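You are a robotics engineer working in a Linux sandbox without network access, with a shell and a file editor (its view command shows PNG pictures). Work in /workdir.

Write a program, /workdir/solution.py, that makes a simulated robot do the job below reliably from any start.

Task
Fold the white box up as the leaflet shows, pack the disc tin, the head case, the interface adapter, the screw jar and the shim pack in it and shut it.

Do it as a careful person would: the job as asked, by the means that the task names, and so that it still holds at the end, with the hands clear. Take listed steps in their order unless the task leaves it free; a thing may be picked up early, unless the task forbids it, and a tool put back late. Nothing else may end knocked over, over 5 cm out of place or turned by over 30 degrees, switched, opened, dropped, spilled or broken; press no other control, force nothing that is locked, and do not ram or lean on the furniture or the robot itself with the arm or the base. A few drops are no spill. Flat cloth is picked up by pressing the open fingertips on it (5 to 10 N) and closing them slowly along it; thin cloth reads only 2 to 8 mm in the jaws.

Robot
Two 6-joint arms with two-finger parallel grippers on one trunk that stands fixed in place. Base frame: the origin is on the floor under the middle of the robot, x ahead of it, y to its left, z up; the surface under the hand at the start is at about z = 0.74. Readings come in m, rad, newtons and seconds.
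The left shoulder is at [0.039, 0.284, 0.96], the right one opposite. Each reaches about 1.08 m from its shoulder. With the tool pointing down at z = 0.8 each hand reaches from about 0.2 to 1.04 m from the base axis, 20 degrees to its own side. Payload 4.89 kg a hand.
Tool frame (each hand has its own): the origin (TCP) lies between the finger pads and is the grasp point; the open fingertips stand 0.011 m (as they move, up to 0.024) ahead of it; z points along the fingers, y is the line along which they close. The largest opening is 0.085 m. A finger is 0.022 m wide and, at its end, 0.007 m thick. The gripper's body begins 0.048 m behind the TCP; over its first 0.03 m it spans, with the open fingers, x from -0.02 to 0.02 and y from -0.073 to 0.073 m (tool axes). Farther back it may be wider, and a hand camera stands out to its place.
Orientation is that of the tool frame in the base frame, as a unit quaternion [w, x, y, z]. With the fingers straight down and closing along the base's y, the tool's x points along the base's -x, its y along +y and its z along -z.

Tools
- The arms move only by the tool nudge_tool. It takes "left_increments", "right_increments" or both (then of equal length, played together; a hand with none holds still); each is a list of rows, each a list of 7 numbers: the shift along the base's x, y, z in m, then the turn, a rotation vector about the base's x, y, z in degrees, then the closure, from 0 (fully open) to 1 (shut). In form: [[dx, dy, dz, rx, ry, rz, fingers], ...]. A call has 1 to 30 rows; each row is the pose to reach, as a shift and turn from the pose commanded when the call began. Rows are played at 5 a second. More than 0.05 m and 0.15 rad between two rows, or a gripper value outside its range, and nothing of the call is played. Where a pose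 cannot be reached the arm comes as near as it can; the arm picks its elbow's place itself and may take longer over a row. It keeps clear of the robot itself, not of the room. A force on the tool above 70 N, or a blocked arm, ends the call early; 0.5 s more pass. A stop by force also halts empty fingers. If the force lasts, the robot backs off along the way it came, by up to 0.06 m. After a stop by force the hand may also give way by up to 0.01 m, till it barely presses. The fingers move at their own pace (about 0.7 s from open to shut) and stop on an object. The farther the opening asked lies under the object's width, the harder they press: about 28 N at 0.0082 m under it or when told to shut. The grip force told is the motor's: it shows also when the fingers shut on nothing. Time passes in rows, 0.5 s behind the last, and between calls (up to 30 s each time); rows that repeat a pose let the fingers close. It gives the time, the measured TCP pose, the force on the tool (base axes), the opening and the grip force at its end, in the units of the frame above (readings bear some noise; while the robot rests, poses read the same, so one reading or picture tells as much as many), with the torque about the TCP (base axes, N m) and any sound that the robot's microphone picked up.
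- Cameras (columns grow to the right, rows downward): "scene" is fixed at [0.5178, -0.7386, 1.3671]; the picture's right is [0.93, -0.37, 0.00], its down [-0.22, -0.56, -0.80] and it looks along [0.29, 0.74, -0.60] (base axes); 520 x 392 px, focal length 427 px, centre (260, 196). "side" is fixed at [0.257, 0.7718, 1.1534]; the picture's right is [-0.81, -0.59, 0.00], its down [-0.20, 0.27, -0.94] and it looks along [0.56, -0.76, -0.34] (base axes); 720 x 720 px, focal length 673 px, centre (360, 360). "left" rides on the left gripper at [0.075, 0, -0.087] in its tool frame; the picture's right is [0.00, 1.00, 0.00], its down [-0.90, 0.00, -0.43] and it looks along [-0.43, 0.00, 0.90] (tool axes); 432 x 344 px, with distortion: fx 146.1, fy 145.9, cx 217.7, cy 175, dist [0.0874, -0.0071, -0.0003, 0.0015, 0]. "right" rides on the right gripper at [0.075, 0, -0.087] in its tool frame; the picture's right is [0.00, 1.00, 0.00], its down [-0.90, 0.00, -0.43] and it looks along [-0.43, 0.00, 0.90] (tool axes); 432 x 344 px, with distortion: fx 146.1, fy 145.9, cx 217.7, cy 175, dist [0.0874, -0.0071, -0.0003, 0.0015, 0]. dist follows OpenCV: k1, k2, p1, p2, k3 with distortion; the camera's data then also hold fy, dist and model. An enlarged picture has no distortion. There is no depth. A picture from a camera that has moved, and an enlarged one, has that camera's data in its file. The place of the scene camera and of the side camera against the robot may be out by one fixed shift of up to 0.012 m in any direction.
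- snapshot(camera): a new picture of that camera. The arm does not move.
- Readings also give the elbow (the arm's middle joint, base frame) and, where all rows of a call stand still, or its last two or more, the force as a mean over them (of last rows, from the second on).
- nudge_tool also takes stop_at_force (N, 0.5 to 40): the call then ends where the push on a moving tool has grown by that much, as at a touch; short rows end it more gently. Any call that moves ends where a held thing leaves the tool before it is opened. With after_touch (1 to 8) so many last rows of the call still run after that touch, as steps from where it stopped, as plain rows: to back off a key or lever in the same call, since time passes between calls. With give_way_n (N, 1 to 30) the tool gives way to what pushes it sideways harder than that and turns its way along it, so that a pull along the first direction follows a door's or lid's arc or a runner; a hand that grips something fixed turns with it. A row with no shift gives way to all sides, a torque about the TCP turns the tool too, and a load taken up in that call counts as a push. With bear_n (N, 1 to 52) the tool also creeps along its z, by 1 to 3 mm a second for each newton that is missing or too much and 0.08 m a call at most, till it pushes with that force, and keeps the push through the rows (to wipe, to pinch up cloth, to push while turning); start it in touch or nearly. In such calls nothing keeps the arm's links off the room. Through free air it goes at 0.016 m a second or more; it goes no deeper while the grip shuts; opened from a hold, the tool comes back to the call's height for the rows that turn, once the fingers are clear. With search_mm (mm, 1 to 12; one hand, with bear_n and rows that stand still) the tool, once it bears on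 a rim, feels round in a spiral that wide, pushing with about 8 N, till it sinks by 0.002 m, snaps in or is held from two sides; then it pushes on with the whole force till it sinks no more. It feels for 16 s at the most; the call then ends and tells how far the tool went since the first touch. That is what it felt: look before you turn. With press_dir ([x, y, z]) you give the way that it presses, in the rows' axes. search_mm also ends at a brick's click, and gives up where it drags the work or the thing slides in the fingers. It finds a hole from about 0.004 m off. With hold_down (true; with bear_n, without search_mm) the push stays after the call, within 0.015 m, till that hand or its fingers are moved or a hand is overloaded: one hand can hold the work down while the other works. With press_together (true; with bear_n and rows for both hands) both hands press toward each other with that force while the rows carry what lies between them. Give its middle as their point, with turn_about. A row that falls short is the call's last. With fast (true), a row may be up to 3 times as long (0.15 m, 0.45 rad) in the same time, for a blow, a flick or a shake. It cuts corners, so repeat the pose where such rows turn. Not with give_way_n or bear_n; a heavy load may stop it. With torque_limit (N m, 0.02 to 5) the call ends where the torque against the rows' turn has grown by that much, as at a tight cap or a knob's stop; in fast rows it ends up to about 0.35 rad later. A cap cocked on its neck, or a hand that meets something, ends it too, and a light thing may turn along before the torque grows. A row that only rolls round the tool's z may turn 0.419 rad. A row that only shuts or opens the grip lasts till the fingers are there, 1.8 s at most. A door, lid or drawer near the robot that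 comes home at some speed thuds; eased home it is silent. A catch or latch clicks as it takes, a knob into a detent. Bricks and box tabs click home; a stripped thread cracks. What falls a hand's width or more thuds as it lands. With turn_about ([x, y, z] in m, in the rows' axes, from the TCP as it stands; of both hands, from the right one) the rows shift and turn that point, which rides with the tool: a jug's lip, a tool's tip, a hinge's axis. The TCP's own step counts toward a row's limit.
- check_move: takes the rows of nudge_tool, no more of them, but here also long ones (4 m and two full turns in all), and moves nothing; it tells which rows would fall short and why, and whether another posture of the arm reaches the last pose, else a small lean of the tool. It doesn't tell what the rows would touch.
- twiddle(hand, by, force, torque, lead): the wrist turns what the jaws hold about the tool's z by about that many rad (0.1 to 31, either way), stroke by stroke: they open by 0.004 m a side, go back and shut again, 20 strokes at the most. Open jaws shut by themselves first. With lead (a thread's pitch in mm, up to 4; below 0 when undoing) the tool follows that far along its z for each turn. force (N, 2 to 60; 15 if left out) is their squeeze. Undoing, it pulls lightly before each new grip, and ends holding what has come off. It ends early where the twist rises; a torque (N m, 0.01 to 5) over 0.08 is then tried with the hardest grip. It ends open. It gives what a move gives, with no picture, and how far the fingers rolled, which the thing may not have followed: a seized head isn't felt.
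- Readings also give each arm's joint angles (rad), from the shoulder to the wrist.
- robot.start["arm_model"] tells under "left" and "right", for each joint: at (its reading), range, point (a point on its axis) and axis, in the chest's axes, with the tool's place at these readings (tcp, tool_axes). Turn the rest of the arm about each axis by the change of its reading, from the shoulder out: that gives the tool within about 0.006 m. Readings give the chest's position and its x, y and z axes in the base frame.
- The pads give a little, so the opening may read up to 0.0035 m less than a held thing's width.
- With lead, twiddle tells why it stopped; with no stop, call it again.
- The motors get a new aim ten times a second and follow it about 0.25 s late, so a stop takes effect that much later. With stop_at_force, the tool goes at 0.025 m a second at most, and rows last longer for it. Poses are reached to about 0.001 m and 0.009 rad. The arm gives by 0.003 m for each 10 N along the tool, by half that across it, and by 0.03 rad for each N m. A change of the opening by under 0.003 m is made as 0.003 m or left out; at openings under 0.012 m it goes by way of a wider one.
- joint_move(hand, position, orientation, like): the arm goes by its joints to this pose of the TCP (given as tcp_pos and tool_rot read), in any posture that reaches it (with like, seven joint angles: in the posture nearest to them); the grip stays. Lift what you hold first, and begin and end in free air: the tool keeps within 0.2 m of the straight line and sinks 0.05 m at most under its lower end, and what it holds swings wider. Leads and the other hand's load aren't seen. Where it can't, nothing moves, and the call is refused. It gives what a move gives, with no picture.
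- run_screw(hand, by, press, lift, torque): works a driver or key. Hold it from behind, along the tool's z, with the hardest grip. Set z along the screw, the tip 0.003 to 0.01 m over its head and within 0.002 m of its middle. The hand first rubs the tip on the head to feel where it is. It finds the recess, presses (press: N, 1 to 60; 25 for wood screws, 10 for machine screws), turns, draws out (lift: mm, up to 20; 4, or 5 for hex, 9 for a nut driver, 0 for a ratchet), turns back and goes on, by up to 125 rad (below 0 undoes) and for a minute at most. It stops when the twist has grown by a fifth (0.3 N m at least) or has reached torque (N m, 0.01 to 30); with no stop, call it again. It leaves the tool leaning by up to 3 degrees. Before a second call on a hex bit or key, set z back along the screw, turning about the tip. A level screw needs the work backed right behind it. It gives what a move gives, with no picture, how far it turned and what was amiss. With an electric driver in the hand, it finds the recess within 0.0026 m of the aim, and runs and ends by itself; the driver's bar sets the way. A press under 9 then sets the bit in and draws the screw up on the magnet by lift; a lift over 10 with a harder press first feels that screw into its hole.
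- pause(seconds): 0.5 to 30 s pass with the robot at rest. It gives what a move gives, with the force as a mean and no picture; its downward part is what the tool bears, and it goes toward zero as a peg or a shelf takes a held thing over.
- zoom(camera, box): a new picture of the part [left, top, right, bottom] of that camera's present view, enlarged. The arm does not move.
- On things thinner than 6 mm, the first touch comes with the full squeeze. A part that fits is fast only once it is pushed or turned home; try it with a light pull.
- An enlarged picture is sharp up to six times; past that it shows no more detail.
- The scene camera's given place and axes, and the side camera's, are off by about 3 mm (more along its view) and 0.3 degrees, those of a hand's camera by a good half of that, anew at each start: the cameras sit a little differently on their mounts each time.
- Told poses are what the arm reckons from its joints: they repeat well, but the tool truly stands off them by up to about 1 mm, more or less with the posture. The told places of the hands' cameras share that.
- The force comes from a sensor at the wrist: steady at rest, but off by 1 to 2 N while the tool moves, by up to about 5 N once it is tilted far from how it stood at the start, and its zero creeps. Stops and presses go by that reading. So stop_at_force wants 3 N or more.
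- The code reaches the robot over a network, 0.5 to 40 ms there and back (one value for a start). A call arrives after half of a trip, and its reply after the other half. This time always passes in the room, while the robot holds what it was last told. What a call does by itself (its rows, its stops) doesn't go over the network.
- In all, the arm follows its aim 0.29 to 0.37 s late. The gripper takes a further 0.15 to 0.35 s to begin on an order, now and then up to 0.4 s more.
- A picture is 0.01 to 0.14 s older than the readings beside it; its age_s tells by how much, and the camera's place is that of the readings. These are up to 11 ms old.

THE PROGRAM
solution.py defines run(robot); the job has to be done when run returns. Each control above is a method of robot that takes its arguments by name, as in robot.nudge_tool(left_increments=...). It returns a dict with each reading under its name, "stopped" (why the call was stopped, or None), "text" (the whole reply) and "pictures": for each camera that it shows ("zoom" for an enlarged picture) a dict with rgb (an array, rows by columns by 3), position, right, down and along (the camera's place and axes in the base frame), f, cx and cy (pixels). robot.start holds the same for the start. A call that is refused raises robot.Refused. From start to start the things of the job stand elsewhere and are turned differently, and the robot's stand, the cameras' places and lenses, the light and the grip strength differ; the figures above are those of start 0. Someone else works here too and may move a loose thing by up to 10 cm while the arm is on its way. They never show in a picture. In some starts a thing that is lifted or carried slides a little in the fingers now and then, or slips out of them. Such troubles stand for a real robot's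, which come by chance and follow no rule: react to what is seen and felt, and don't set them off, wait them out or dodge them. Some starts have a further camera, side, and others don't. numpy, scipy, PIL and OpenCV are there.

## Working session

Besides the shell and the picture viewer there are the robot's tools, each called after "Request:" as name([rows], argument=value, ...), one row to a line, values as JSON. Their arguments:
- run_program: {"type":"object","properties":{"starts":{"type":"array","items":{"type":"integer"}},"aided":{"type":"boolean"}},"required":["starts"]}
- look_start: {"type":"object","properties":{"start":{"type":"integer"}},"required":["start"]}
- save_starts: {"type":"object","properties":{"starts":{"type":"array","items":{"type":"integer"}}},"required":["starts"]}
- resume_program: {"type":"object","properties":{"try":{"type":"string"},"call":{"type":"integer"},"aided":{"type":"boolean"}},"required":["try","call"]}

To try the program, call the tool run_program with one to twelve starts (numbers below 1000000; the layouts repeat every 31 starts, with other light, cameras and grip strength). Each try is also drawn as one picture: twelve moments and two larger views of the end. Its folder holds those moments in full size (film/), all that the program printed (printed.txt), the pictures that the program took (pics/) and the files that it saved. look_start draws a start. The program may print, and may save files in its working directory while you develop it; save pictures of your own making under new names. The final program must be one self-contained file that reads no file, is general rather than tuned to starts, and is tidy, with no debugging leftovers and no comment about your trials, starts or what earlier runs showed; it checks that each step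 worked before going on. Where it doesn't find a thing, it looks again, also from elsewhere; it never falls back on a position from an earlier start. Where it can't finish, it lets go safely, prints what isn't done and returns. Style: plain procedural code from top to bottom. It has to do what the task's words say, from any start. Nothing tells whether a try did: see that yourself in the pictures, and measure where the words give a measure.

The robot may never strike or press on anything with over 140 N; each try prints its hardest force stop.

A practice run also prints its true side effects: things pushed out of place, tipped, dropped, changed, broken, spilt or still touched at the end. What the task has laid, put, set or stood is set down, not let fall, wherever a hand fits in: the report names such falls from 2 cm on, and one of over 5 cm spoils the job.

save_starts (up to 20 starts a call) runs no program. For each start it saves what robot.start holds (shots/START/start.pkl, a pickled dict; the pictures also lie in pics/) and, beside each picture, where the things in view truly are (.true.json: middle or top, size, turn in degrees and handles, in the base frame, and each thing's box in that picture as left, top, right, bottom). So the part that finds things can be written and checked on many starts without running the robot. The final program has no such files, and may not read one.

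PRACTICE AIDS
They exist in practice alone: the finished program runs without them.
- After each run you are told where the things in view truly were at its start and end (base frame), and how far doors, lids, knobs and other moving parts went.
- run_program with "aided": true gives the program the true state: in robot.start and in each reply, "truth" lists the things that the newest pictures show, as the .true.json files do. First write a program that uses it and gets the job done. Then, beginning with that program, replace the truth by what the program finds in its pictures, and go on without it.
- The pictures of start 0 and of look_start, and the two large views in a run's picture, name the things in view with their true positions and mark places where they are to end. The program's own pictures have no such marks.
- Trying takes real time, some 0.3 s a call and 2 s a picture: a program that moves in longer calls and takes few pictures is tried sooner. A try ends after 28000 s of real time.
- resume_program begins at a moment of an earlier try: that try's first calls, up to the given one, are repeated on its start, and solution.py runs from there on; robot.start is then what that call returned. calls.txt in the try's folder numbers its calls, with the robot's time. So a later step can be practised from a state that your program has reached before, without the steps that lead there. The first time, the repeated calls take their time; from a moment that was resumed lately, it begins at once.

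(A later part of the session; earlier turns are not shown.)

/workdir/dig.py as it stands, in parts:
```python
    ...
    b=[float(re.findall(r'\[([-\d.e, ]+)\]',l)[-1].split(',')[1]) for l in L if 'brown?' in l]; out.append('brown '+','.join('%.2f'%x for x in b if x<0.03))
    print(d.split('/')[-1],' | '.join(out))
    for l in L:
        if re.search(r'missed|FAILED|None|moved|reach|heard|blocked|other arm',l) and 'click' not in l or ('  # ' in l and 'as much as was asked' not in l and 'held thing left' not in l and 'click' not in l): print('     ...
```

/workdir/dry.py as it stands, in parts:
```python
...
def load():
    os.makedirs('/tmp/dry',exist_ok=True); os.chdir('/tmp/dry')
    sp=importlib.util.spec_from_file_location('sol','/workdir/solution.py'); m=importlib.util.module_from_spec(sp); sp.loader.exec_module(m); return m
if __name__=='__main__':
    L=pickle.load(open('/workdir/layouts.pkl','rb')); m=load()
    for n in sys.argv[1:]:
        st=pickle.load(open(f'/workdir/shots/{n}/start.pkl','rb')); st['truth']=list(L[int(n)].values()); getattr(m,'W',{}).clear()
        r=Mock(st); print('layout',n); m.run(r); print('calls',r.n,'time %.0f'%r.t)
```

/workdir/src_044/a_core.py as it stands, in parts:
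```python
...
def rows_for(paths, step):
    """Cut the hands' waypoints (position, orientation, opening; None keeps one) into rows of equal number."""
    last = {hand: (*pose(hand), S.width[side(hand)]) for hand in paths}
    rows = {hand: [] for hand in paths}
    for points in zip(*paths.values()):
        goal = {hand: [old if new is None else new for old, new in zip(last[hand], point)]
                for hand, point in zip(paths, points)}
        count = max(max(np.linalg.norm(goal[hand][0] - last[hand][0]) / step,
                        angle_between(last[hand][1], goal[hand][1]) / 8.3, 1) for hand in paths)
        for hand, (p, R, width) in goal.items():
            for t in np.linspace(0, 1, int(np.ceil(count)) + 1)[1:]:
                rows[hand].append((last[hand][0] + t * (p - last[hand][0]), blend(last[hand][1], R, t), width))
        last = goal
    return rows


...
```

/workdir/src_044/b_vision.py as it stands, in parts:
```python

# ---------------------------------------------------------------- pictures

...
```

```bash
cd /workdir; python3 dig.py 045
```

```text
045_start39 surveys 3 | clamp 3 | crease 81/4 | nest 87,84 | closeFz 2,7,22,0,1,5,4,1 | pinch w9.2 g18,w9.2 g18 | squeeze 0 | top 89 | flapabove 69,70 | flapdownFz 2,4 | wingF 7.4 | seat 83/83/57 | pushmax 7 | low -0.2,0.4,3.9,67.6,3.3,4.0,2.8,3.6 | err x-2.1..1.8 y-0.7..0.9 | brown -0.03,-0.00
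         in box shim pack None [0.681, -0.141, 0.748] 89.0
045_start42 surveys 4 | clamp 3 | crease 10/66 | nest 85 | closeFz 13,7,4,8,13 | pinch w9.2 g26,w9.2 g26 | squeeze 0 | top  | flapabove  | flapdownFz  | wingF  | seat  | pushmax 0 | low 37.4,38.3,-0.9 | err x-0.7..0.8 y-0.5..0.6 | brown 
      FAILED the box was lost from sight
045_start44 surveys 3 | clamp 3 | crease 76/9 | nest 86 | closeFz 4,4,12,5,5 | pinch w16.7 g20,w9.2 g27 | squeeze 0 | top 90 | flapabove 69,69 | flapdownFz 3,3 | wingF 7.2 | seat 84/84/57 | pushmax 7 | low 0.0,-0.2,3.9,2.4,4.1,3.6,4.3 | err x-1.6..1.2 y-1.0..0.3 | brown -0.02,-0.02
        # 128 ['left hand out of reach, approached as far as the arm can: row 11 (row 11: joint 3 at its end (1 is at the shoulder); short by 0.013 m and 0.07 rad)']
        # 129 ['left hand out of reach, approached as far as the arm can: row 1 (row 1: joint 3 at its end (1 is at the shoulder); short by 0.012 m and 0.07 rad)']
        # 130 ['left hand out of reach, approached as far as the arm can: row 1 (row 1: joint 3 at its end (1 is at the shoulder); short by 0.025 m and 0.122 rad)']
        # 131 ['left hand out of reach, approached as far as the arm can: row 1 (row 1: joint 3 at its end (1 is at the shoulder); short by 0.019 m and 0.087 rad)']
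        # 132 ['left hand out of reach, approached as far as the arm can: row 1 (row 1: joint 3 at its end (1 is at the shoulder); short by 0.018 m and 0.087 rad)']
        # 133 ['left hand out of reach, approached as far as the arm can: row 1 (row 1: joint 3 at its end (1 is at the shoulder); short by 0.018 m and 0.087 rad)']
        # 134 ['left hand out of reach, approached as far as the arm can: row 1 (row 1: joint 3 at its end (1 is at the shoulder); short by 0.017 m and 0.07 rad)']
        # 135 ['left hand out of reach, approached as far as the arm can: row 1 (row 1: joint 3 at its end (1 is at the shoulder); short by 0.016 m and 0.07 rad)']
        # 136 ['left hand out of reach, approached as far as the arm can: row 1 (row 1: joint 3 at its end (1 is at the shoulder); short by 0.016 m and 0.07 rad)']
        # 137 ['left hand out of reach, approached as far as the arm can: row 1 (row 1: joint 3 at its end (1 is at the shoulder); short by 0.015 m and 0.07 rad)']
        # 138 ['left hand out of reach, approached as far as the arm can: row 1 (row 1: joint 3 at its end (1 is at the shoulder); short by 0.031 m and 0.14 rad)']
        # 139 ['left hand out of reach, approached as far as the arm can: row 1 (row 1: joint 3 at its end (1 is at the shoulder); short by 0.019 m and 0.052 rad)']
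        # 140 ['left hand out of reach, approached as far as the arm can: row 1 (row 1: joint 3 at its end (1 is at the shoulder); short by 0.039 m and 0.105 rad)']
        # 141 ['left hand out of reach, approached as far as the arm can: row 1 (row 1: joint 3 at its end (1 is at the shoulder); short by 0.024 m and 0.035 rad)']
        # 142 ['left hand out of reach, approached as far as the arm can: row 1 (row 1: joint 3 at its end (1 is at the shoulder); short by 0.02 m and 0.035 rad)']
        # 143 ['left hand out of reach, approached as far as the arm can: row 1 (row 1: joint 3 at its end (1 is at the shoulder); short by 0.019 m and 0.035 rad)']
        # 144 ['left hand out of reach, approached as far as the arm can: row 1 (row 1: joint 3 at its end (1 is at the shoulder); short by 0.04 m and 0.07 rad)']
        # 145 ['left hand out of reach, approached as far as the arm can: row 1 (row 1: joint 3 at its end (1 is at the shoulder); short by 0.025 m and 0.035 rad)']
        # 146 ['left hand out of reach, approached as far as the arm can: row 1 (row 1: joint 3 at its end (1 is at the shoulder); short by 0.021 m and 0.017 rad)']
        # 147 ['left hand out of reach, approached as far as the arm can: row 1 (row 1: joint 3 at its end (1 is at the shoulder); short by 0.018 m and 0.017 rad)']
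        # 148 ['left hand out of reach, approached as far as the arm can: row 1 (row 1: joint 3 at its end (1 is at the shoulder); short by 0.033 m and 0.035 rad)']
        # 149 ['left hand out of reach, approached as far as the arm can: row 1 (row 1: joint 3 at its end (1 is at the shoulder); short by 0.021 m and 0.017 rad)']
        # 150 ['left hand out of reach, approached as far as the arm can: row 1 (row 1: joint 3 at its end (1 is at the shoulder); short by 0.02 m and 0.017 rad)']
        # 151 ['left hand out of reach, approached as far as the arm can: row 1 (row 1: joint 3 at its end (1 is at the shoulder); short by 0.017 m and 0.017 rad)']
        # 152 ['left hand out of reach, approached as far as the arm can: row 1 (row 1: joint 3 at its end (1 is at the shoulder); short by 0.032 m and 0.035 rad)']
        # 154 ['left hand out of reach, approached as far as the arm can: row 2 (row 2: joint 3 at its end (1 is at the shoulder); short by 0.007 m and 0.017 rad)']
        # 155 ['left hand out of reach, approached as far as the arm can: row 2 (row 2: joint 3 at its end (1 is at the shoulder); short by 0.01 m and 0.017 rad)']
        # 156 ['left hand out of reach, approached as far as the arm can: row 1 (row 1: joint 3 at its end (1 is at the shoulder); short by 0.006 m and 0.017 rad)']
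        # 157 ['left hand out of reach, approached as far as the arm can: row 1 (row 1: joint 3 at its end (1 is at the shoulder); short by 0.005 m and 0.017 rad)']
        # 158 ['left hand out of reach, approached as far as the arm can: row 1 (row 1: joint 3 at its end (1 is at the shoulder); short by 0.011 m and 0.017 rad)']
        # 159 ['left hand out of reach, approached as far as the arm can: row 1 (row 1: joint 3 at its end (1 is at the shoulder); short by 0.008 m and 0.017 rad)']
        # 160 ['left hand out of reach, approached as far as the arm can: row 1 (row 1: joint 3 at its end (1 is at the shoulder); short by 0.007 m and 0.017 rad)']
        # 161 ['left hand out of reach, approached as far as the arm can: row 1 (row 1: joint 3 at its end (1 is at the shoulder); short by 0.006 m and 0.017 rad)']
        # 162 ['left hand out of reach, approached as far as the arm can: row 1 (row 1: joint 3 at its end (1 is at the shoulder); short by 0.012 m and 0.017 rad)']
        # 171 ['left hand out of reach, approached as far as the arm can: row 1 (row 1: joint 3 at its end (1 is at the shoulder); short by 0.021 m and 0.0 rad)']
        # 172 ['left hand out of reach, approached as far as the arm can: row 1 (row 1: joint 3 at its end (1 is at the shoulder); short by 0.011 m and 0.0 rad)']
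        # 173 ['left hand out of reach, approached as far as the arm can: row 1 (row 1: joint 3 at its end (1 is at the shoulder); short by 0.032 m and 0.017 rad)']
        # 174 ['left hand out of reach, approached as far as the arm can: row 1 (row 1: joint 3 at its end (1 is at the shoulder); short by 0.025 m and 0.017 rad)']
        # 175 ['left hand out of reach, approached as far as the arm can: row 1 (row 1: joint 3 at its end (1 is at the shoulder); short by 0.021 m and 0.017 rad)']
        # 176 ['left hand out of reach, approached as far as the arm can: row 1 (row 1: joint 3 at its end (1 is at the shoulder); short by 0.018 m and 0.017 rad)']
        # 177 ['left hand out of reach, approached as far as the arm can: row 1 (row 1: joint 3 at its end (1 is at the shoulder); short by 0.039 m and 0.017 rad)']
        # 178 ['left hand out of reach, approached as far as the arm can: row 1 (row 1: joint 3 at its end (1 is at the shoulder); short by 0.011 m and 0.035 rad)']
        # 384 ['left hand out of reach, approached as far as the arm can: row 22 (row 22: joint 3 at its end (1 is at the shoulder); short by 0.023 m and 0.0 rad)']
        # 385 ['left hand out of reach, approached as far as the arm can: row 1 (row 1: joint 3 at its end (1 is at the shoulder); short by 0.01 m and 0.0 rad)']
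        # 386 ['left hand out of reach, approached as far as the arm can: row 1 (row 1: joint 3 at its end (1 is at the shoulder); short by 0.008 m and 0.0 rad)']
        # 387 ['left hand out of reach, approached as far as the arm can: row 1 (row 1: joint 3 at its end (1 is at the shoulder); short by 0.018 m and 0.017 rad)']
        # 388 ['left hand out of reach, approached as far as the arm can: row 2 (row 2: joint 3 at its end (1 is at the shoulder); short by 0.019 m and 0.017 rad)']
        # 389 ['left hand out of reach, approached as far as the arm can: row 2 (row 2: joint 3 at its end (1 is at the shoulder); short by 0.02 m and 0.017 rad)']
        # 410 ['left hand out of reach, approached as far as the arm can: row 22 (row 22: joint 3 at its end (1 is at the shoulder); short by 0.025 m and 0.017 rad)']
        # 411 ['left hand out of reach, approached as far as the arm can: row 1 (row 1: joint 3 at its end (1 is at the shoulder); short by 0.011 m and 0.0 rad)']
        # 412 ['left hand out of reach, approached as far as the arm can: row 1 (row 1: joint 3 at its end (1 is at the shoulder); short by 0.008 m and 0.0 rad)']
        # 413 ['left hand out of reach, approached as far as the arm can: row 1 (row 1: joint 3 at its end (1 is at the shoulder); short by 0.02 m and 0.017 rad)']
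        # 414 ['left hand out of reach, approached as far as the arm can: row 1 (row 1: joint 3 at its end (1 is at the shoulder); short by 0.009 m and 0.0 rad)']
        # 415 ['left hand out of reach, approached as far as the arm can: row 1 (row 1: joint 3 at its end (1 is at the shoulder); short by 0.007 m and 0.0 rad)']
        # 416 ['left hand out of reach, approached as far as the arm can: row 1 (row 1: joint 3 at its end (1 is at the shoulder); short by 0.016 m and 0.017 rad)']
        # 417 ['left hand out of reach, approached as far as the arm can: row 1 (row 1: joint 3 at its end (1 is at the shoulder); short by 0.008 m and 0.017 rad)']
        # 418 ['left hand out of reach, approached as far as the arm can: row 1 (row 1: joint 3 at its end (1 is at the shoulder); short by 0.017 m and 0.017 rad)']
045_start46 surveys 3 | clamp 3 | crease 79/8 | nest 87 | closeFz 5,8,13,8,9 | pinch w20.9 g19,w9.2 g18 | squeeze 0 | top 90 | flapabove 68,70 | flapdownFz 1,1 | wingF 7.5 | seat 84/84/58 | pushmax 9 | low -0.1,0.1,4.2,2.2,5.0,3.0,2.5 | err x-0.2..2.1 y-0.6..0.3 | brown -0.02,-0.03
045_start47 surveys 4 | clamp 4 | crease 83/3 | nest 87,81 | closeFz 6,13,34,2,2,4,4,-1 | pinch w17.5 g19,w9.2 g17 | squeeze 0 | top 91 | flapabove 68,70 | flapdownFz 0,2 | wingF 6.5 | seat 84/84/57 | pushmax 10 | low -0.4,0.0,5.6,3.7,5.9,38.1,3.2,3.8 | err x-0.5..2.1 y-0.7..0.5 | brown -0.02,-0.01
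      [56] missed disc tin B[-42 380  33] F[-1 -1  0] w69.1 g0 [820   6  10] t0 
         found disc tin None [0.748, 0.417, 0.748] 43.0
        # 175 ['left hand out of reach, approached as far as the arm can: row 11 (row 11: joint 3 at its end (1 is at the shoulder); short by 0.014 m and 0.07 rad)']
        # 176 ['left hand out of reach, approached as far as the arm can: row 1 (row 1: joint 3 at its end (1 is at the shoulder); short by 0.013 m and 0.07 rad)']
        # 177 ['left hand out of reach, approached as far as the arm can: row 1 (row 1: joint 3 at its end (1 is at the shoulder); short by 0.026 m and 0.122 rad)']
        # 178 ['left hand out of reach, approached as far as the arm can: row 1 (row 1: joint 3 at its end (1 is at the shoulder); short by 0.019 m and 0.087 rad)']
        # 179 ['left hand out of reach, approached as far as the arm can: row 1 (row 1: joint 3 at its end (1 is at the shoulder); short by 0.018 m and 0.087 rad)']
        # 180 ['left hand out of reach, approached as far as the arm can: row 1 (row 1: joint 3 at its end (1 is at the shoulder); short by 0.018 m and 0.087 rad)']
        # 181 ['left hand out of reach, approached as far as the arm can: row 1 (row 1: joint 3 at its end (1 is at the shoulder); short by 0.017 m and 0.07 rad)']
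        # 182 ['left hand out of reach, approached as far as the arm can: row 1 (row 1: joint 3 at its end (1 is at the shoulder); short by 0.017 m and 0.07 rad)']
        # 183 ['left hand out of reach, approached as far as the arm can: row 1 (row 1: joint 3 at its end (1 is at the shoulder); short by 0.016 m and 0.07 rad)']
        # 184 ['left hand out of reach, approached as far as the arm can: row 1 (row 1: joint 3 at its end (1 is at the shoulder); short by 0.016 m and 0.07 rad)']
        # 185 ['left hand out of reach, approached as far as the arm can: row 1 (row 1: joint 3 at its end (1 is at the shoulder); short by 0.032 m and 0.14 rad)']
        # 186 ['left hand out of reach, approached as far as the arm can: row 1 (row 1: joint 3 at its end (1 is at the shoulder); short by 0.021 m and 0.052 rad)']
        # 187 ['left hand out of reach, approached as far as the arm can: row 1 (row 1: joint 3 at its end (1 is at the shoulder); short by 0.042 m and 0.122 rad)']
        # 188 ['left hand out of reach, approached as far as the arm can: row 1 (row 1: joint 3 at its end (1 is at the shoulder); short by 0.025 m and 0.052 rad)']
        # 189 ['left hand out of reach, approached as far as the arm can: row 1 (row 1: joint 3 at its end (1 is at the shoulder); short by 0.021 m and 0.035 rad)']
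        # 190 ['left hand out of reach, approached as far as the arm can: row 1 (row 1: joint 3 at its end (1 is at the shoulder); short by 0.018 m and 0.035 rad)']
        # 191 ['left hand out of reach, approached as far as the arm can: row 1 (row 1: joint 3 at its end (1 is at the shoulder); short by 0.04 m and 0.07 rad)']
        # 192 ['left hand out of reach, approached as far as the arm can: row 1 (row 1: joint 3 at its end (1 is at the shoulder); short by 0.025 m and 0.035 rad)']
        # 193 ['left hand out of reach, approached as far as the arm can: row 1 (row 1: joint 3 at its end (1 is at the shoulder); short by 0.021 m and 0.017 rad)']
        # 194 ['left hand out of reach, approached as far as the arm can: row 1 (row 1: joint 3 at its end (1 is at the shoulder); short by 0.018 m and 0.017 rad)']
        # 195 ['left hand out of reach, approached as far as the arm can: row 1 (row 1: joint 3 at its end (1 is at the shoulder); short by 0.038 m and 0.052 rad)']
        # 196 ['left hand out of reach, approached as far as the arm can: row 1 (row 1: joint 3 at its end (1 is at the shoulder); short by 0.022 m and 0.017 rad)']
        # 197 ['left hand out of reach, approached as far as the arm can: row 1 (row 1: joint 3 at its end (1 is at the shoulder); short by 0.022 m and 0.017 rad)']
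        # 198 ['left hand out of reach, approached as far as the arm can: row 1 (row 1: joint 3 at its end (1 is at the shoulder); short by 0.018 m and 0.017 rad)']
        # 199 ['left hand out of reach, approached as far as the arm can: row 1 (row 1: joint 3 at its end (1 is at the shoulder); short by 0.034 m and 0.035 rad)']
        # 201 ['left hand out of reach, approached as far as the arm can: row 2 (row 2: joint 3 at its end (1 is at the shoulder); short by 0.007 m and 0.017 rad)']
        # 202 ['left hand out of reach, approached as far as the arm can: row 2 (row 2: joint 3 at its end (1 is at the shoulder); short by 0.011 m and 0.017 rad)']
        # 203 ['left hand out of reach, approached as far as the arm can: row 1 (row 1: joint 3 at its end (1 is at the shoulder); short by 0.007 m and 0.017 rad)']
        # 204 ['left hand out of reach, approached as far as the arm can: row 1 (row 1: joint 3 at its end (1 is at the shoulder); short by 0.005 m and 0.017 rad)']
        # 205 ['left hand out of reach, approached as far as the arm can: row 1 (row 1: joint 3 at its end (1 is at the shoulder); short by 0.012 m and 0.017 rad)']
        # 206 ['left hand out of reach, approached as far as the arm can: row 1 (row 1: joint 3 at its end (1 is at the shoulder); short by 0.007 m and 0.017 rad)']
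        # 207 ['left hand out of reach, approached as far as the arm can: row 1 (row 1: joint 3 at its end (1 is at the shoulder); short by 0.008 m and 0.017 rad)']
        # 208 ['left hand out of reach, approached as far as the arm can: row 1 (row 1: joint 3 at its end (1 is at the shoulder); short by 0.007 m and 0.017 rad)']
        # 209 ['left hand out of reach, approached as far as the arm can: row 1 (row 1: joint 3 at its end (1 is at the shoulder); short by 0.007 m and 0.017 rad)']
        # 210 ['left hand out of reach, approached as far as the arm can: row 1 (row 1: joint 3 at its end (1 is at the shoulder); short by 0.013 m and 0.035 rad)']
        # 211 ['left hand out of reach, approached as far as the arm can: row 1 (row 1: joint 3 at its end (1 is at the shoulder); short by 0.007 m and 0.017 rad)']
        # 220 ['left hand out of reach, approached as far as the arm can: row 1 (row 1: joint 3 at its end (1 is at the shoulder); short by 0.031 m and 0.0 rad)']
        # 221 ['left hand out of reach, approached as far as the arm can: row 1 (row 1: joint 3 at its end (1 is at the shoulder); short by 0.012 m and 0.0 rad)']
        # 222 ['left hand out of reach, approached as far as the arm can: row 1 (row 1: joint 3 at its end (1 is at the shoulder); short by 0.013 m and 0.0 rad)']
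        # 223 ['left hand out of reach, approached as far as the arm can: row 1 (row 1: joint 3 at its end (1 is at the shoulder); short by 0.026 m and 0.017 rad)']
        # 224 ['left hand out of reach, approached as far as the arm can: row 1 (row 1: joint 3 at its end (1 is at the shoulder); short by 0.023 m and 0.017 rad)']
        # 225 ['left hand out of reach, approached as far as the arm can: row 1 (row 1: joint 3 at its end (1 is at the shoulder); short by 0.019 m and 0.017 rad)']
        # 226 ['left hand out of reach, approached as far as the arm can: row 1 (row 1: joint 3 at its end (1 is at the shoulder); short by 0.018 m and 0.017 rad)']
        # 227 ['left hand out of reach, approached as far as the arm can: row 1 (row 1: joint 3 at its end (1 is at the shoulder); short by 0.037 m and 0.017 rad)']
        # 228 ['left hand out of reach, approached as far as the arm can: row 1 (row 1: joint 3 at its end (1 is at the shoulder); short by 0.01 m and 0.035 rad)']
         in box disc tin None [0.894, 0.299, 0.748] 87.0
        # 480 ['left hand out of reach, approached as far as the arm can: row 21 (row 21: joint 3 at its end (1 is at the shoulder); short by 0.019 m and 0.0 rad)']
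        # 481 ['left hand out of reach, approached as far as the arm can: row 1 (row 1: joint 3 at its end (1 is at the shoulder); short by 0.017 m and 0.0 rad)']
        # 482 ['left hand out of reach, approached as far as the arm can: row 1 (row 1: joint 3 at its end (1 is at the shoulder); short by 0.015 m and 0.0 rad)']
        # 483 ['left hand out of reach, approached as far as the arm can: row 1 (row 1: joint 3 at its end (1 is at the shoulder); short by 0.013 m and 0.0 rad)']
        # 484 ['left hand out of reach, approached as far as the arm can: row 1 (row 1: joint 3 at its end (1 is at the shoulder); short by 0.009 m and 0.017 rad)']
        # 485 ['left hand out of reach, approached as far as the arm can: row 1 (row 1: joint 3 at its end (1 is at the shoulder); short by 0.022 m and 0.017 rad)']
        # 486 ['left hand out of reach, approached as far as the arm can: row 1 (row 1: joint 3 at its end (1 is at the shoulder); short by 0.01 m and 0.017 rad)']
        # 487 ['left hand out of reach, approached as far as the arm can: row 1 (row 1: joint 3 at its end (1 is at the shoulder); short by 0.008 m and 0.017 rad)']
        # 488 ['left hand out of reach, approached as far as the arm can: row 1 (row 1: joint 3 at its end (1 is at the shoulder); short by 0.02 m and 0.017 rad)']
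        # 489 ['left hand out of reach, approached as far as the arm can: row 1 (row 1: joint 3 at its end (1 is at the shoulder); short by 0.01 m and 0.017 rad)']
        # 490 ['left hand out of reach, approached as far as the arm can: row 1 (row 1: joint 3 at its end (1 is at the shoulder); short by 0.008 m and 0.017 rad)']
        # 491 ['left hand out of reach, approached as far as the arm can: row 1 (row 1: joint 3 at its end (1 is at the shoulder); short by 0.02 m and 0.017 rad)']
        # 492 ['left hand out of reach, approached as far as the arm can: row 1 (row 1: joint 3 at its end (1 is at the shoulder); short by 0.01 m and 0.017 rad)']
        # 493 ['left hand out of reach, approached as far as the arm can: row 1 (row 1: joint 3 at its end (1 is at the shoulder); short by 0.008 m and 0.017 rad)']
        # 494 ['left hand out of reach, approached as far as the arm can: row 1 (row 1: joint 3 at its end (1 is at the shoulder); short by 0.019 m and 0.017 rad)']
        # 515 ['left hand out of reach, approached as far as the arm can: row 29 (row 29: joint 3 at its end (1 is at the shoulder); short by 0.019 m and 0.0 rad)']
        # 516 ['left hand out of reach, approached as far as the arm can: row 1 (row 1: joint 3 at its end (1 is at the shoulder); short by 0.017 m and 0.0 rad)']
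        # 517 ['left hand out of reach, approached as far as the arm can: row 1 (row 1: joint 3 at its end (1 is at the shoulder); short by 0.015 m and 0.0 rad)']
        # 518 ['left hand out of reach, approached as far as the arm can: row 1 (row 1: joint 3 at its end (1 is at the shoulder); short by 0.014 m and 0.0 rad)']
        # 519 ['left hand out of reach, approached as far as the arm can: row 1 (row 1: joint 3 at its end (1 is at the shoulder); short by 0.012 m and 0.0 rad)']
        # 520 ['left hand out of reach, approached as far as the arm can: row 1 (row 1: joint 3 at its end (1 is at the shoulder); short by 0.011 m and 0.0 rad)']
        # 521 ['left hand out of reach, approached as far as the arm can: row 1 (row 1: joint 3 at its end (1 is at the shoulder); short by 0.023 m and 0.017 rad)']
        # 522 ['left hand out of reach, approached as far as the arm can: row 1 (row 1: joint 3 at its end (1 is at the shoulder); short by 0.01 m and 0.017 rad)']
        # 523 ['left hand out of reach, approached as far as the arm can: row 1 (row 1: joint 3 at its end (1 is at the shoulder); short by 0.008 m and 0.017 rad)']
        # 524 ['left hand out of reach, approached as far as the arm can: row 1 (row 1: joint 3 at its end (1 is at the shoulder); short by 0.02 m and 0.017 rad)']
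        # 525 ['left hand out of reach, approached as far as the arm can: row 1 (row 1: joint 3 at its end (1 is at the shoulder); short by 0.01 m and 0.017 rad)']
        # 526 ['left hand out of reach, approached as far as the arm can: row 1 (row 1: joint 3 at its end (1 is at the shoulder); short by 0.008 m and 0.017 rad)']
        # 527 ['left hand out of reach, approached as far as the arm can: row 1 (row 1: joint 3 at its end (1 is at the shoulder); short by 0.02 m and 0.017 rad)']
        # 528 ['left hand out of reach, approached as far as the arm can: row 1 (row 1: joint 3 at its end (1 is at the shoulder); short by 0.01 m and 0.017 rad)']
        # 529 ['left hand out of reach, approached as far as the arm can: row 1 (row 1: joint 3 at its end (1 is at the shoulder); short by 0.008 m and 0.017 rad)']
        # 530 ['left hand out of reach, approached as far as the arm can: row 1 (row 1: joint 3 at its end (1 is at the shoulder); short by 0.019 m and 0.035 rad)']
        # 546 ['left hand out of reach, approached as far as the arm can: row 8 (row 8: joint 3 at its end (1 is at the shoulder); short by 0.013 m and 0.0 rad)']
        # 580 ['left hand out of reach, approached as far as the arm can: row 5 (row 5: joint 3 at its end (1 is at the shoulder); short by 0.009 m and 0.0 rad)']
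045_start49 surveys 3 | clamp 3 | crease 78/6 | nest 86 | closeFz 4,5,15,7,7 | pinch w19.6 g18,w10.4 g18 | squeeze 0 | top 90 | flapabove 69,70 | flapdownFz 2,4 | wingF 8.0 | seat 84/84/58 | pushmax 9 | low -0.4,0.6,3.6,-0.7,3.3,4.0,2.9,3.7 | err x-1.3..1.1 y-1.6..0.5 | brown -0.03,-0.01
045_start50 surveys 3 | clamp 4 | crease 9/67 | nest 84,82 | closeFz 8,21,1,6,5,4,3 | pinch w9.3 g23,w9.3 g23 | squeeze 0 | top  | flapabove  | flapdownFz  | wingF  | seat  | pushmax 0 | low 0.0,1.1,0.6 | err x-0.1..1.4 y-0.8..-0.2 | brown 
      FAILED the box was lost from sight
045_start52 surveys 3 | clamp 3 | crease 85/- | nest 86,81,80 | closeFz 1,9,29,1,3,16,0,3,4,4,4 | pinch w9.2 g15,w9.2 g15 | squeeze 0 | top 90 | flapabove 68,71 | flapdownFz 2,3 | wingF 6.9 | seat 83/83/57 | pushmax 6 | low 0.2,0.9,-0.1,4.3,3.1,5.0,3.7,3.9 | err x-0.4..2.2 y-1.1..1.0 | brown -0.01,-0.01
      [51] missed head case B[ 12 438  28] F[ 0 -1  0] w0.0 g35 [820 -89  19] t0 
         found head case None [0.661, 0.239, 0.749] 52.0
```

```bash
cd /workdir && sed -i "s/        if re.search(r'missed|FAILED|None|moved|reach|heard|blocked|other arm',l)/        if 'out of reach' in l: continue\n        if re.search(r'missed|FAILED|None|moved|heard|blocked|other arm',l)/; s/    print(d.split/    out.append('short %d'%sum('out of reach' in l for l in L)); out.append('edge '+[l for l in L if l.startswith('survey')][-1].split()[-1])\n    print(d.split/" dig.py; for s in 42 50 44 47; do echo == $s; grep -E "reloc|fork|gripped F|creased|let go|nested|close |low F|pinch" runs/045_start$s/log.txt | grep -v wings | sed -n '5,14p' | cut -c1-150; done; grep -h "^survey" runs/045*/log.txt | awk '{print $NF}' | tr '\n' ' '; grep -E "creased" runs/0{39,42,44,45}*/log.txt | cut -c6-130
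```

```text
== 42
[215] relocated [638.7   1.5   1.1] 67 [638   1   1] t0 LeBaEa 97,LeFrEa 83,LeSi 78,RiBaEa 94,RiFrEa 83,RiSi 77
[216] fork F[ -86 -165   11] F[-3  0  1] w26.7 g0 [638   1   1] t0 
[218] gripped F[-87 -80  90] F[-3 -3  2] w3.2 g21 [638   1   1] t0 FrWa 88
[220] creased F[-89 -96  33] F[ -5 -20   7] w3.2 g22 [639   3   0] t0 FrWa 13,InWa 115,WaTo 22
[222] let go F[-140  -98   60] F[-3 -1  0] w30.0 g0 [639   3   0] t0 FrWa 35,InWa 66,WaTo 10
[225] nested F[  0 -82  64] F[-3 -1  5] w41.6 g1 [639   3   0] t0 FrWa 85,InWa 66,WaTo 10
[226] close 80 F[  0 -75  65] F[-1  1 13] w40.8 g4 [639   3   0] t0 FrWa 91,InWa 77,WaTo 8
[227] close 100 F[  0 -73  56] F[1 0 7] w34.8 g2 [639   3   0] t0 FrWa 89,InWa 104,WaTo 17
[228] close 120 F[ -1 -67  52] F[0 0 4] w42.1 g1 [639   3   0] t0 FrWa 89,InWa 108,WaTo 19
[229] close 129 F[ -1 -65  52] F[-2  3  8] w32.1 g2 [639   3   0] t0 FrWa 89,InWa 112,WaTo 21
== 50
[199] relocated [640.2  -0.4   0.3] 67 [639   0   0] t0 LeBaEa 97,LeFrEa 83,LeSi 78,RiBaEa 95,RiFrEa 84,RiSi 78
[200] fork F[ -85 -165   11] F[ 1 -2  1] w26.9 g0 [640   0   0] t0 
[202] gripped F[-88 -79  90] F[ 1 -4  3] w2.9 g19 [640   0   0] t0 FrWa 88
[204] creased F[-88 -97  33] F[ -1 -18   7] w3.2 g19 [640   1   0] t0 FrWa 13,InWa 116,WaTo 21
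[206] let go F[-140  -98   60] F[ 1 -2  0] w30.1 g0 [640   1   0] t0 FrWa 35,InWa 67,WaTo 9
[209] nested F[  0 -82  64] F[ 1 -2  2] w42.2 g1 [640   1   0] t0 FrWa 84,InWa 69,WaTo 9
[211] close 80 F[  1 -75  64] F[0 1 8] w38.7 g3 [640   1   0] t0 FrWa 88,InWa 82,WaTo 9
[212] close 100 F[  0 -71  64] F[ 0  5 21] w38.4 g8 [640   1   0] t0 FrWa 90,InWa 90,WaTo 9
[214] nested F[  0 -83  64] F[ 3 -2  2] w41.6 g1 [640   1   0] t0 FrWa 82,InWa 72,WaTo 10
[215] close 80 F[  0 -76  62] F[ 0 -3  1] w39.0 g3 [640   1   0] t0 FrWa 82,InWa 90,WaTo 12
== 44
[228] relocated [683.4   0.4   0.7] 67 [684   1   1] t0 LeBaEa 96,LeFrEa 84,LeSi 78,RiBaEa 93,RiFrEa 83,RiSi 78
[229] fork F[ -85 -164   12] F[-3 -3 -1] w26.9 g0 [684   1   1] t0 
[231] gripped F[-87 -80  91] F[-2 -8  1] w2.7 g23 [685   1   1] t0 FrWa 87
[233] creased F[-87 -90  32] F[ 2 -3  1] w3.1 g23 [685   1   1] t0 FrWa 8,InWa 20,WaTo 119
[235] let go F[-144 -104   63] F[-1 -5 -2] w29.9 g0 [685   1   1] t0 FrWa 28,InWa 9,WaTo 76
[238] nested F[  0 -82  65] F[-3 -4  2] w42.2 g1 [685   1   0] t0 FrWa 86,InWa 8,WaTo 58
[239] close 80 F[  0 -75  62] F[ 0 -1  4] w37.1 g0 [685   1   0] t0 FrWa 90,InWa 11,WaTo 73
[240] close 100 F[  0 -71  58] F[-1  0  4] w34.3 g1 [685   1   0] t0 FrWa 90,InWa 13,WaTo 92
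[241] close 120 F[  0 -67  57] F[-2 -1 12] w32.0 g2 [685   1   0] t0 FrWa 90,InWa 26,WaTo 93
[242] close 129 F[  0 -66  47] F[0 1 5] w32.0 g2 [685   1   0] t0 FrWa 90,InWa 35,WaTo 98
== 47
[278] relocated [688.2   0.3   0.9] 67 [688   1   1] t0 LeBaEa 96,LeFrEa 84,LeSi 78,RiBaEa 93,RiFrEa 83,RiSi 78
[279] fork F[ -86 -164   12] F[-6  1  2] w26.8 g0 [688   1   1] t0 
[281] gripped F[-88 -80  91] F[-6 -1  3] w2.9 g25 [689   1   1] t0 FrWa 87
[283] creased F[-88 -91  32] F[-3  3  4] w3.2 g25 [689   0   1] t0 FrWa 7,InWa 12,WaTo 129
[285] let go F[-142 -103   63] F[-4  0  0] w30.0 g0 [689   0   1] t0 FrWa 28,InWa 3,WaTo 83
[288] nested F[  0 -82  65] F[-4 -2  3] w42.4 g1 [689   0   1] t0 FrWa 87,InWa 2,WaTo 62
[289] close 80 F[  0 -76  63] F[-4 -4  6] w37.9 g1 [689   0   1] t0 FrWa 91,InWa 7,WaTo 75
[290] close 100 F[  0 -72  61] F[-6 -3 13] w34.8 g3 [689   0   1] t0 FrWa 91,InWa 10,WaTo 90
[291] close 120 F[  0 -65  64] F[-10  -3  34] w35.2 g11 [689   0   1] t0 FrWa 91,InWa 22,WaTo 85
[293] nested F[  0 -84  64] F[-3 -4 -1] w43.7 g1 [689   0   1] t0 FrWa 81,InWa 18,WaTo 68
579.] 579.] 579.] 581.4] 581.6] 581.5] 581.1] 631.] 630.6] 630.5] 579.9] 580.] 579.9] 632.] 632.] 632.] 632.7] 579.6] 579.9] 580.1] 580.1] 580.1] 579.] 580.] 580.] 579.3] 039_start1/log.txt:[194] creased F[-87 -90  31] F[2 2 2] w3.3 [638   1   1] t0 FrWa 7,InWa 14,LeFrEa 87,LeSi 77,RiFrEa 83?,Ri
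039_start12/log.txt:[194] creased F[-88 -90  31] F[-4  1  3] w2.7 [638   0   1] t0 FrWa 7,InWa 18,LeFrEa 87,LeSi 77,RiFrEa 83
039_start20/log.txt:[194] creased F[-88 -90  32] F[-4 -1  5] w2.7 [638   1   1] t0 FrWa 8,InWa 16,LeFrEa 87,LeSi 78,RiFrEa 82
039_start27/log.txt:[233] creased F[-88 -89  31] F[3 1 3] w2.8 [636   0   1] t0 FrWa 7,InWa 10,LeFrEa 83?,LeSi 78,RiFrEa 88,R
039_start4/log.txt:[218] creased F[-88 -90  32] F[-1 -6  4] w2.8 [637   0   1] t0 FrWa 8,InWa 14,LeFrEa 88,LeSi 78,RiFrEa 84?
039_start9/log.txt:[194] creased F[-88 -91  32] F[-2 -3  2] w2.8 [641   1   1] t0 FrWa 7,InWa 18,LeFrEa 87,LeSi 77,RiFrEa 83?
042_start0/log.txt:[198] creased F[-87 -89  31] F[3 7 3] w3.2 g23 [642   3   0] t0 FrWa 6,InWa 10,WaTo 130
042_start1/log.txt:[193] creased F[-88 -90  32] F[ 2 -2  3] w3.0 g19 [636   1   1] t0 FrWa 8,InWa 22,WaTo 118
042_start14/log.txt:[205] creased F[-88 -90  31] F[-1 -2  4] w2.8 g16 [638   1   1] t0 FrWa 8,InWa 10,WaTo 130
042_start2/log.txt:[192] creased F[-88 -89  32] F[-3  1  5] w2.7 g28 [640   1   1] t0 FrWa 8,InWa 10,WaTo 130
042_start30/log.txt:[197] creased F[-87 -89  30] F[2 1 4] w2.9 g23 [640   0   1] t0 FrWa 7,InWa 10,WaTo 131
042_start7/log.txt:[180] creased F[-88 -91  32] F[-2 -2  7] w2.9 g22 [638   0   1] t0 FrWa 9,InWa 13,WaTo 127
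044_start0/log.txt:[198] creased F[-88 -89  31] F[1 5 4] w3.2 g23 [639   2   1] t0 FrWa 7,InWa 11,WaTo 129
044_start10/log.txt:[228] creased F[-88 -90  32] F[-1 -1  2] w2.8 g34 [640   1   1] t0 FrWa 9,InWa 12,WaTo 127
044_start17/log.txt:[205] creased F[-88 -91  31] F[ 2 -7  6] w3.2 g31 [638   1   1] t0 FrWa 8,InWa 11,WaTo 128
044_start22/log.txt:[205] creased F[-88 -89  31] F[-4  1  2] w2.9 g35 [637   1   0] t0 FrWa 7,InWa 11,WaTo 130
044_start3/log.txt:[204] creased F[-87 -90  31] F[-3 -1  1] w2.9 g30 [637   0   1] t0 FrWa 8,InWa 10,WaTo 130
044_start30/log.txt:[198] creased F[-88 -91  31] F[ 0 -1  4] w2.9 g22 [641   1   0] t0 FrWa 7,InWa 30,WaTo 111
044_start5/log.txt:[180] creased F[-88 -90  32] F[0 1 1] w2.8 g28 [638   1   1] t0 FrWa 8,InWa 17,WaTo 123
044_start6/log.txt:[193] creased F[-88 -90  32] F[-5 -4  2] w2.7 g25 [636  -2   1] t0 FrWa 8,InWa 11,WaTo 129
045_start39/log.txt:[193] creased F[-87 -90  31] F[3 4 3] w3.2 g35 [634   0   1] t0 FrWa 7,InWa 15,WaTo 125
045_start42/log.txt:[220] creased F[-89 -96  33] F[ -5 -20   7] w3.2 g22 [639   3   0] t0 FrWa 13,InWa 115,WaTo 22
045_start44/log.txt:[233] creased F[-87 -90  32] F[ 2 -3  1] w3.1 g23 [685   1   1] t0 FrWa 8,InWa 20,WaTo 119
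045_start46/log.txt:[192] creased F[-87 -91  33] F[0 0 2] w2.9 g16 [637   1   0] t0 FrWa 9,InWa 17,WaTo 121
045_start47/log.txt:[283] creased F[-88 -91  32] F[-3  3  4] w3.2 g25 [689   0   1] t0 FrWa 7,InWa 12,WaTo 129
045_start49/log.txt:[192] creased F[-88 -90  32] F[0 1 5] w3.2 g20 [636   0   1] t0 FrWa 8,InWa 17,WaTo 122
045_start50/log.txt:[204] creased F[-88 -97  33] F[ -1 -18   7] w3.2 g19 [640   1   0] t0 FrWa 13,InWa 116,WaTo 21
045_start52/log.txt:[236] creased F[-88 -90  32] F[1 3 2] w3.2 g39 [639   0   1] t0 FrWa 8,InWa 12,WaTo 128
```

```bash
cd /workdir && cat > edge_all.py <<'EOF'
import pickle,numpy as np,cv2
L=pickle.load(open('layouts.pkl','rb'))
tiles=[]
for n in range(31):
    st=pickle.load(open(f'shots/{n}/start.pkl','rb')); c=st['pictures']['scene']
    xs,ys=np.meshgrid(np.arange(0.45,0.80,0.002),np.arange(0.35,-0.45,-0.004)); P=np.dstack([xs,ys,np.full(xs.shape,0.74)])
    d=(P-c['position'])@np.array([c['right'],c['down'],c['along']]).T
    im=cv2.remap(np.asarray(c['rgb']),(c['cx']+c['f']*d[...,0]/d[...,2]).astype('f4'),(c['cy']+c['f']*d[...,1]/d[...,2]).astype('f4'),cv2.INTER_LINEAR)
    im=np.ascontiguousarray(im[::2]); 
    for x in (0.58,0.63): im[::6,int((x-0.45)/0.002)]=(255,0,0)
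    cv2.putText(im,str(n),(2,14),0,0.5,(255,255,0),1); tiles.append(im)
tiles+= [tiles[0]*0]*4
cv2.imwrite('m.png',np.vstack([np.hstack(tiles[i:i+7]) for i in range(0,35,7)])[...,::-1])
EOF
python3 edge_all.py
```

```text
(no output)
```

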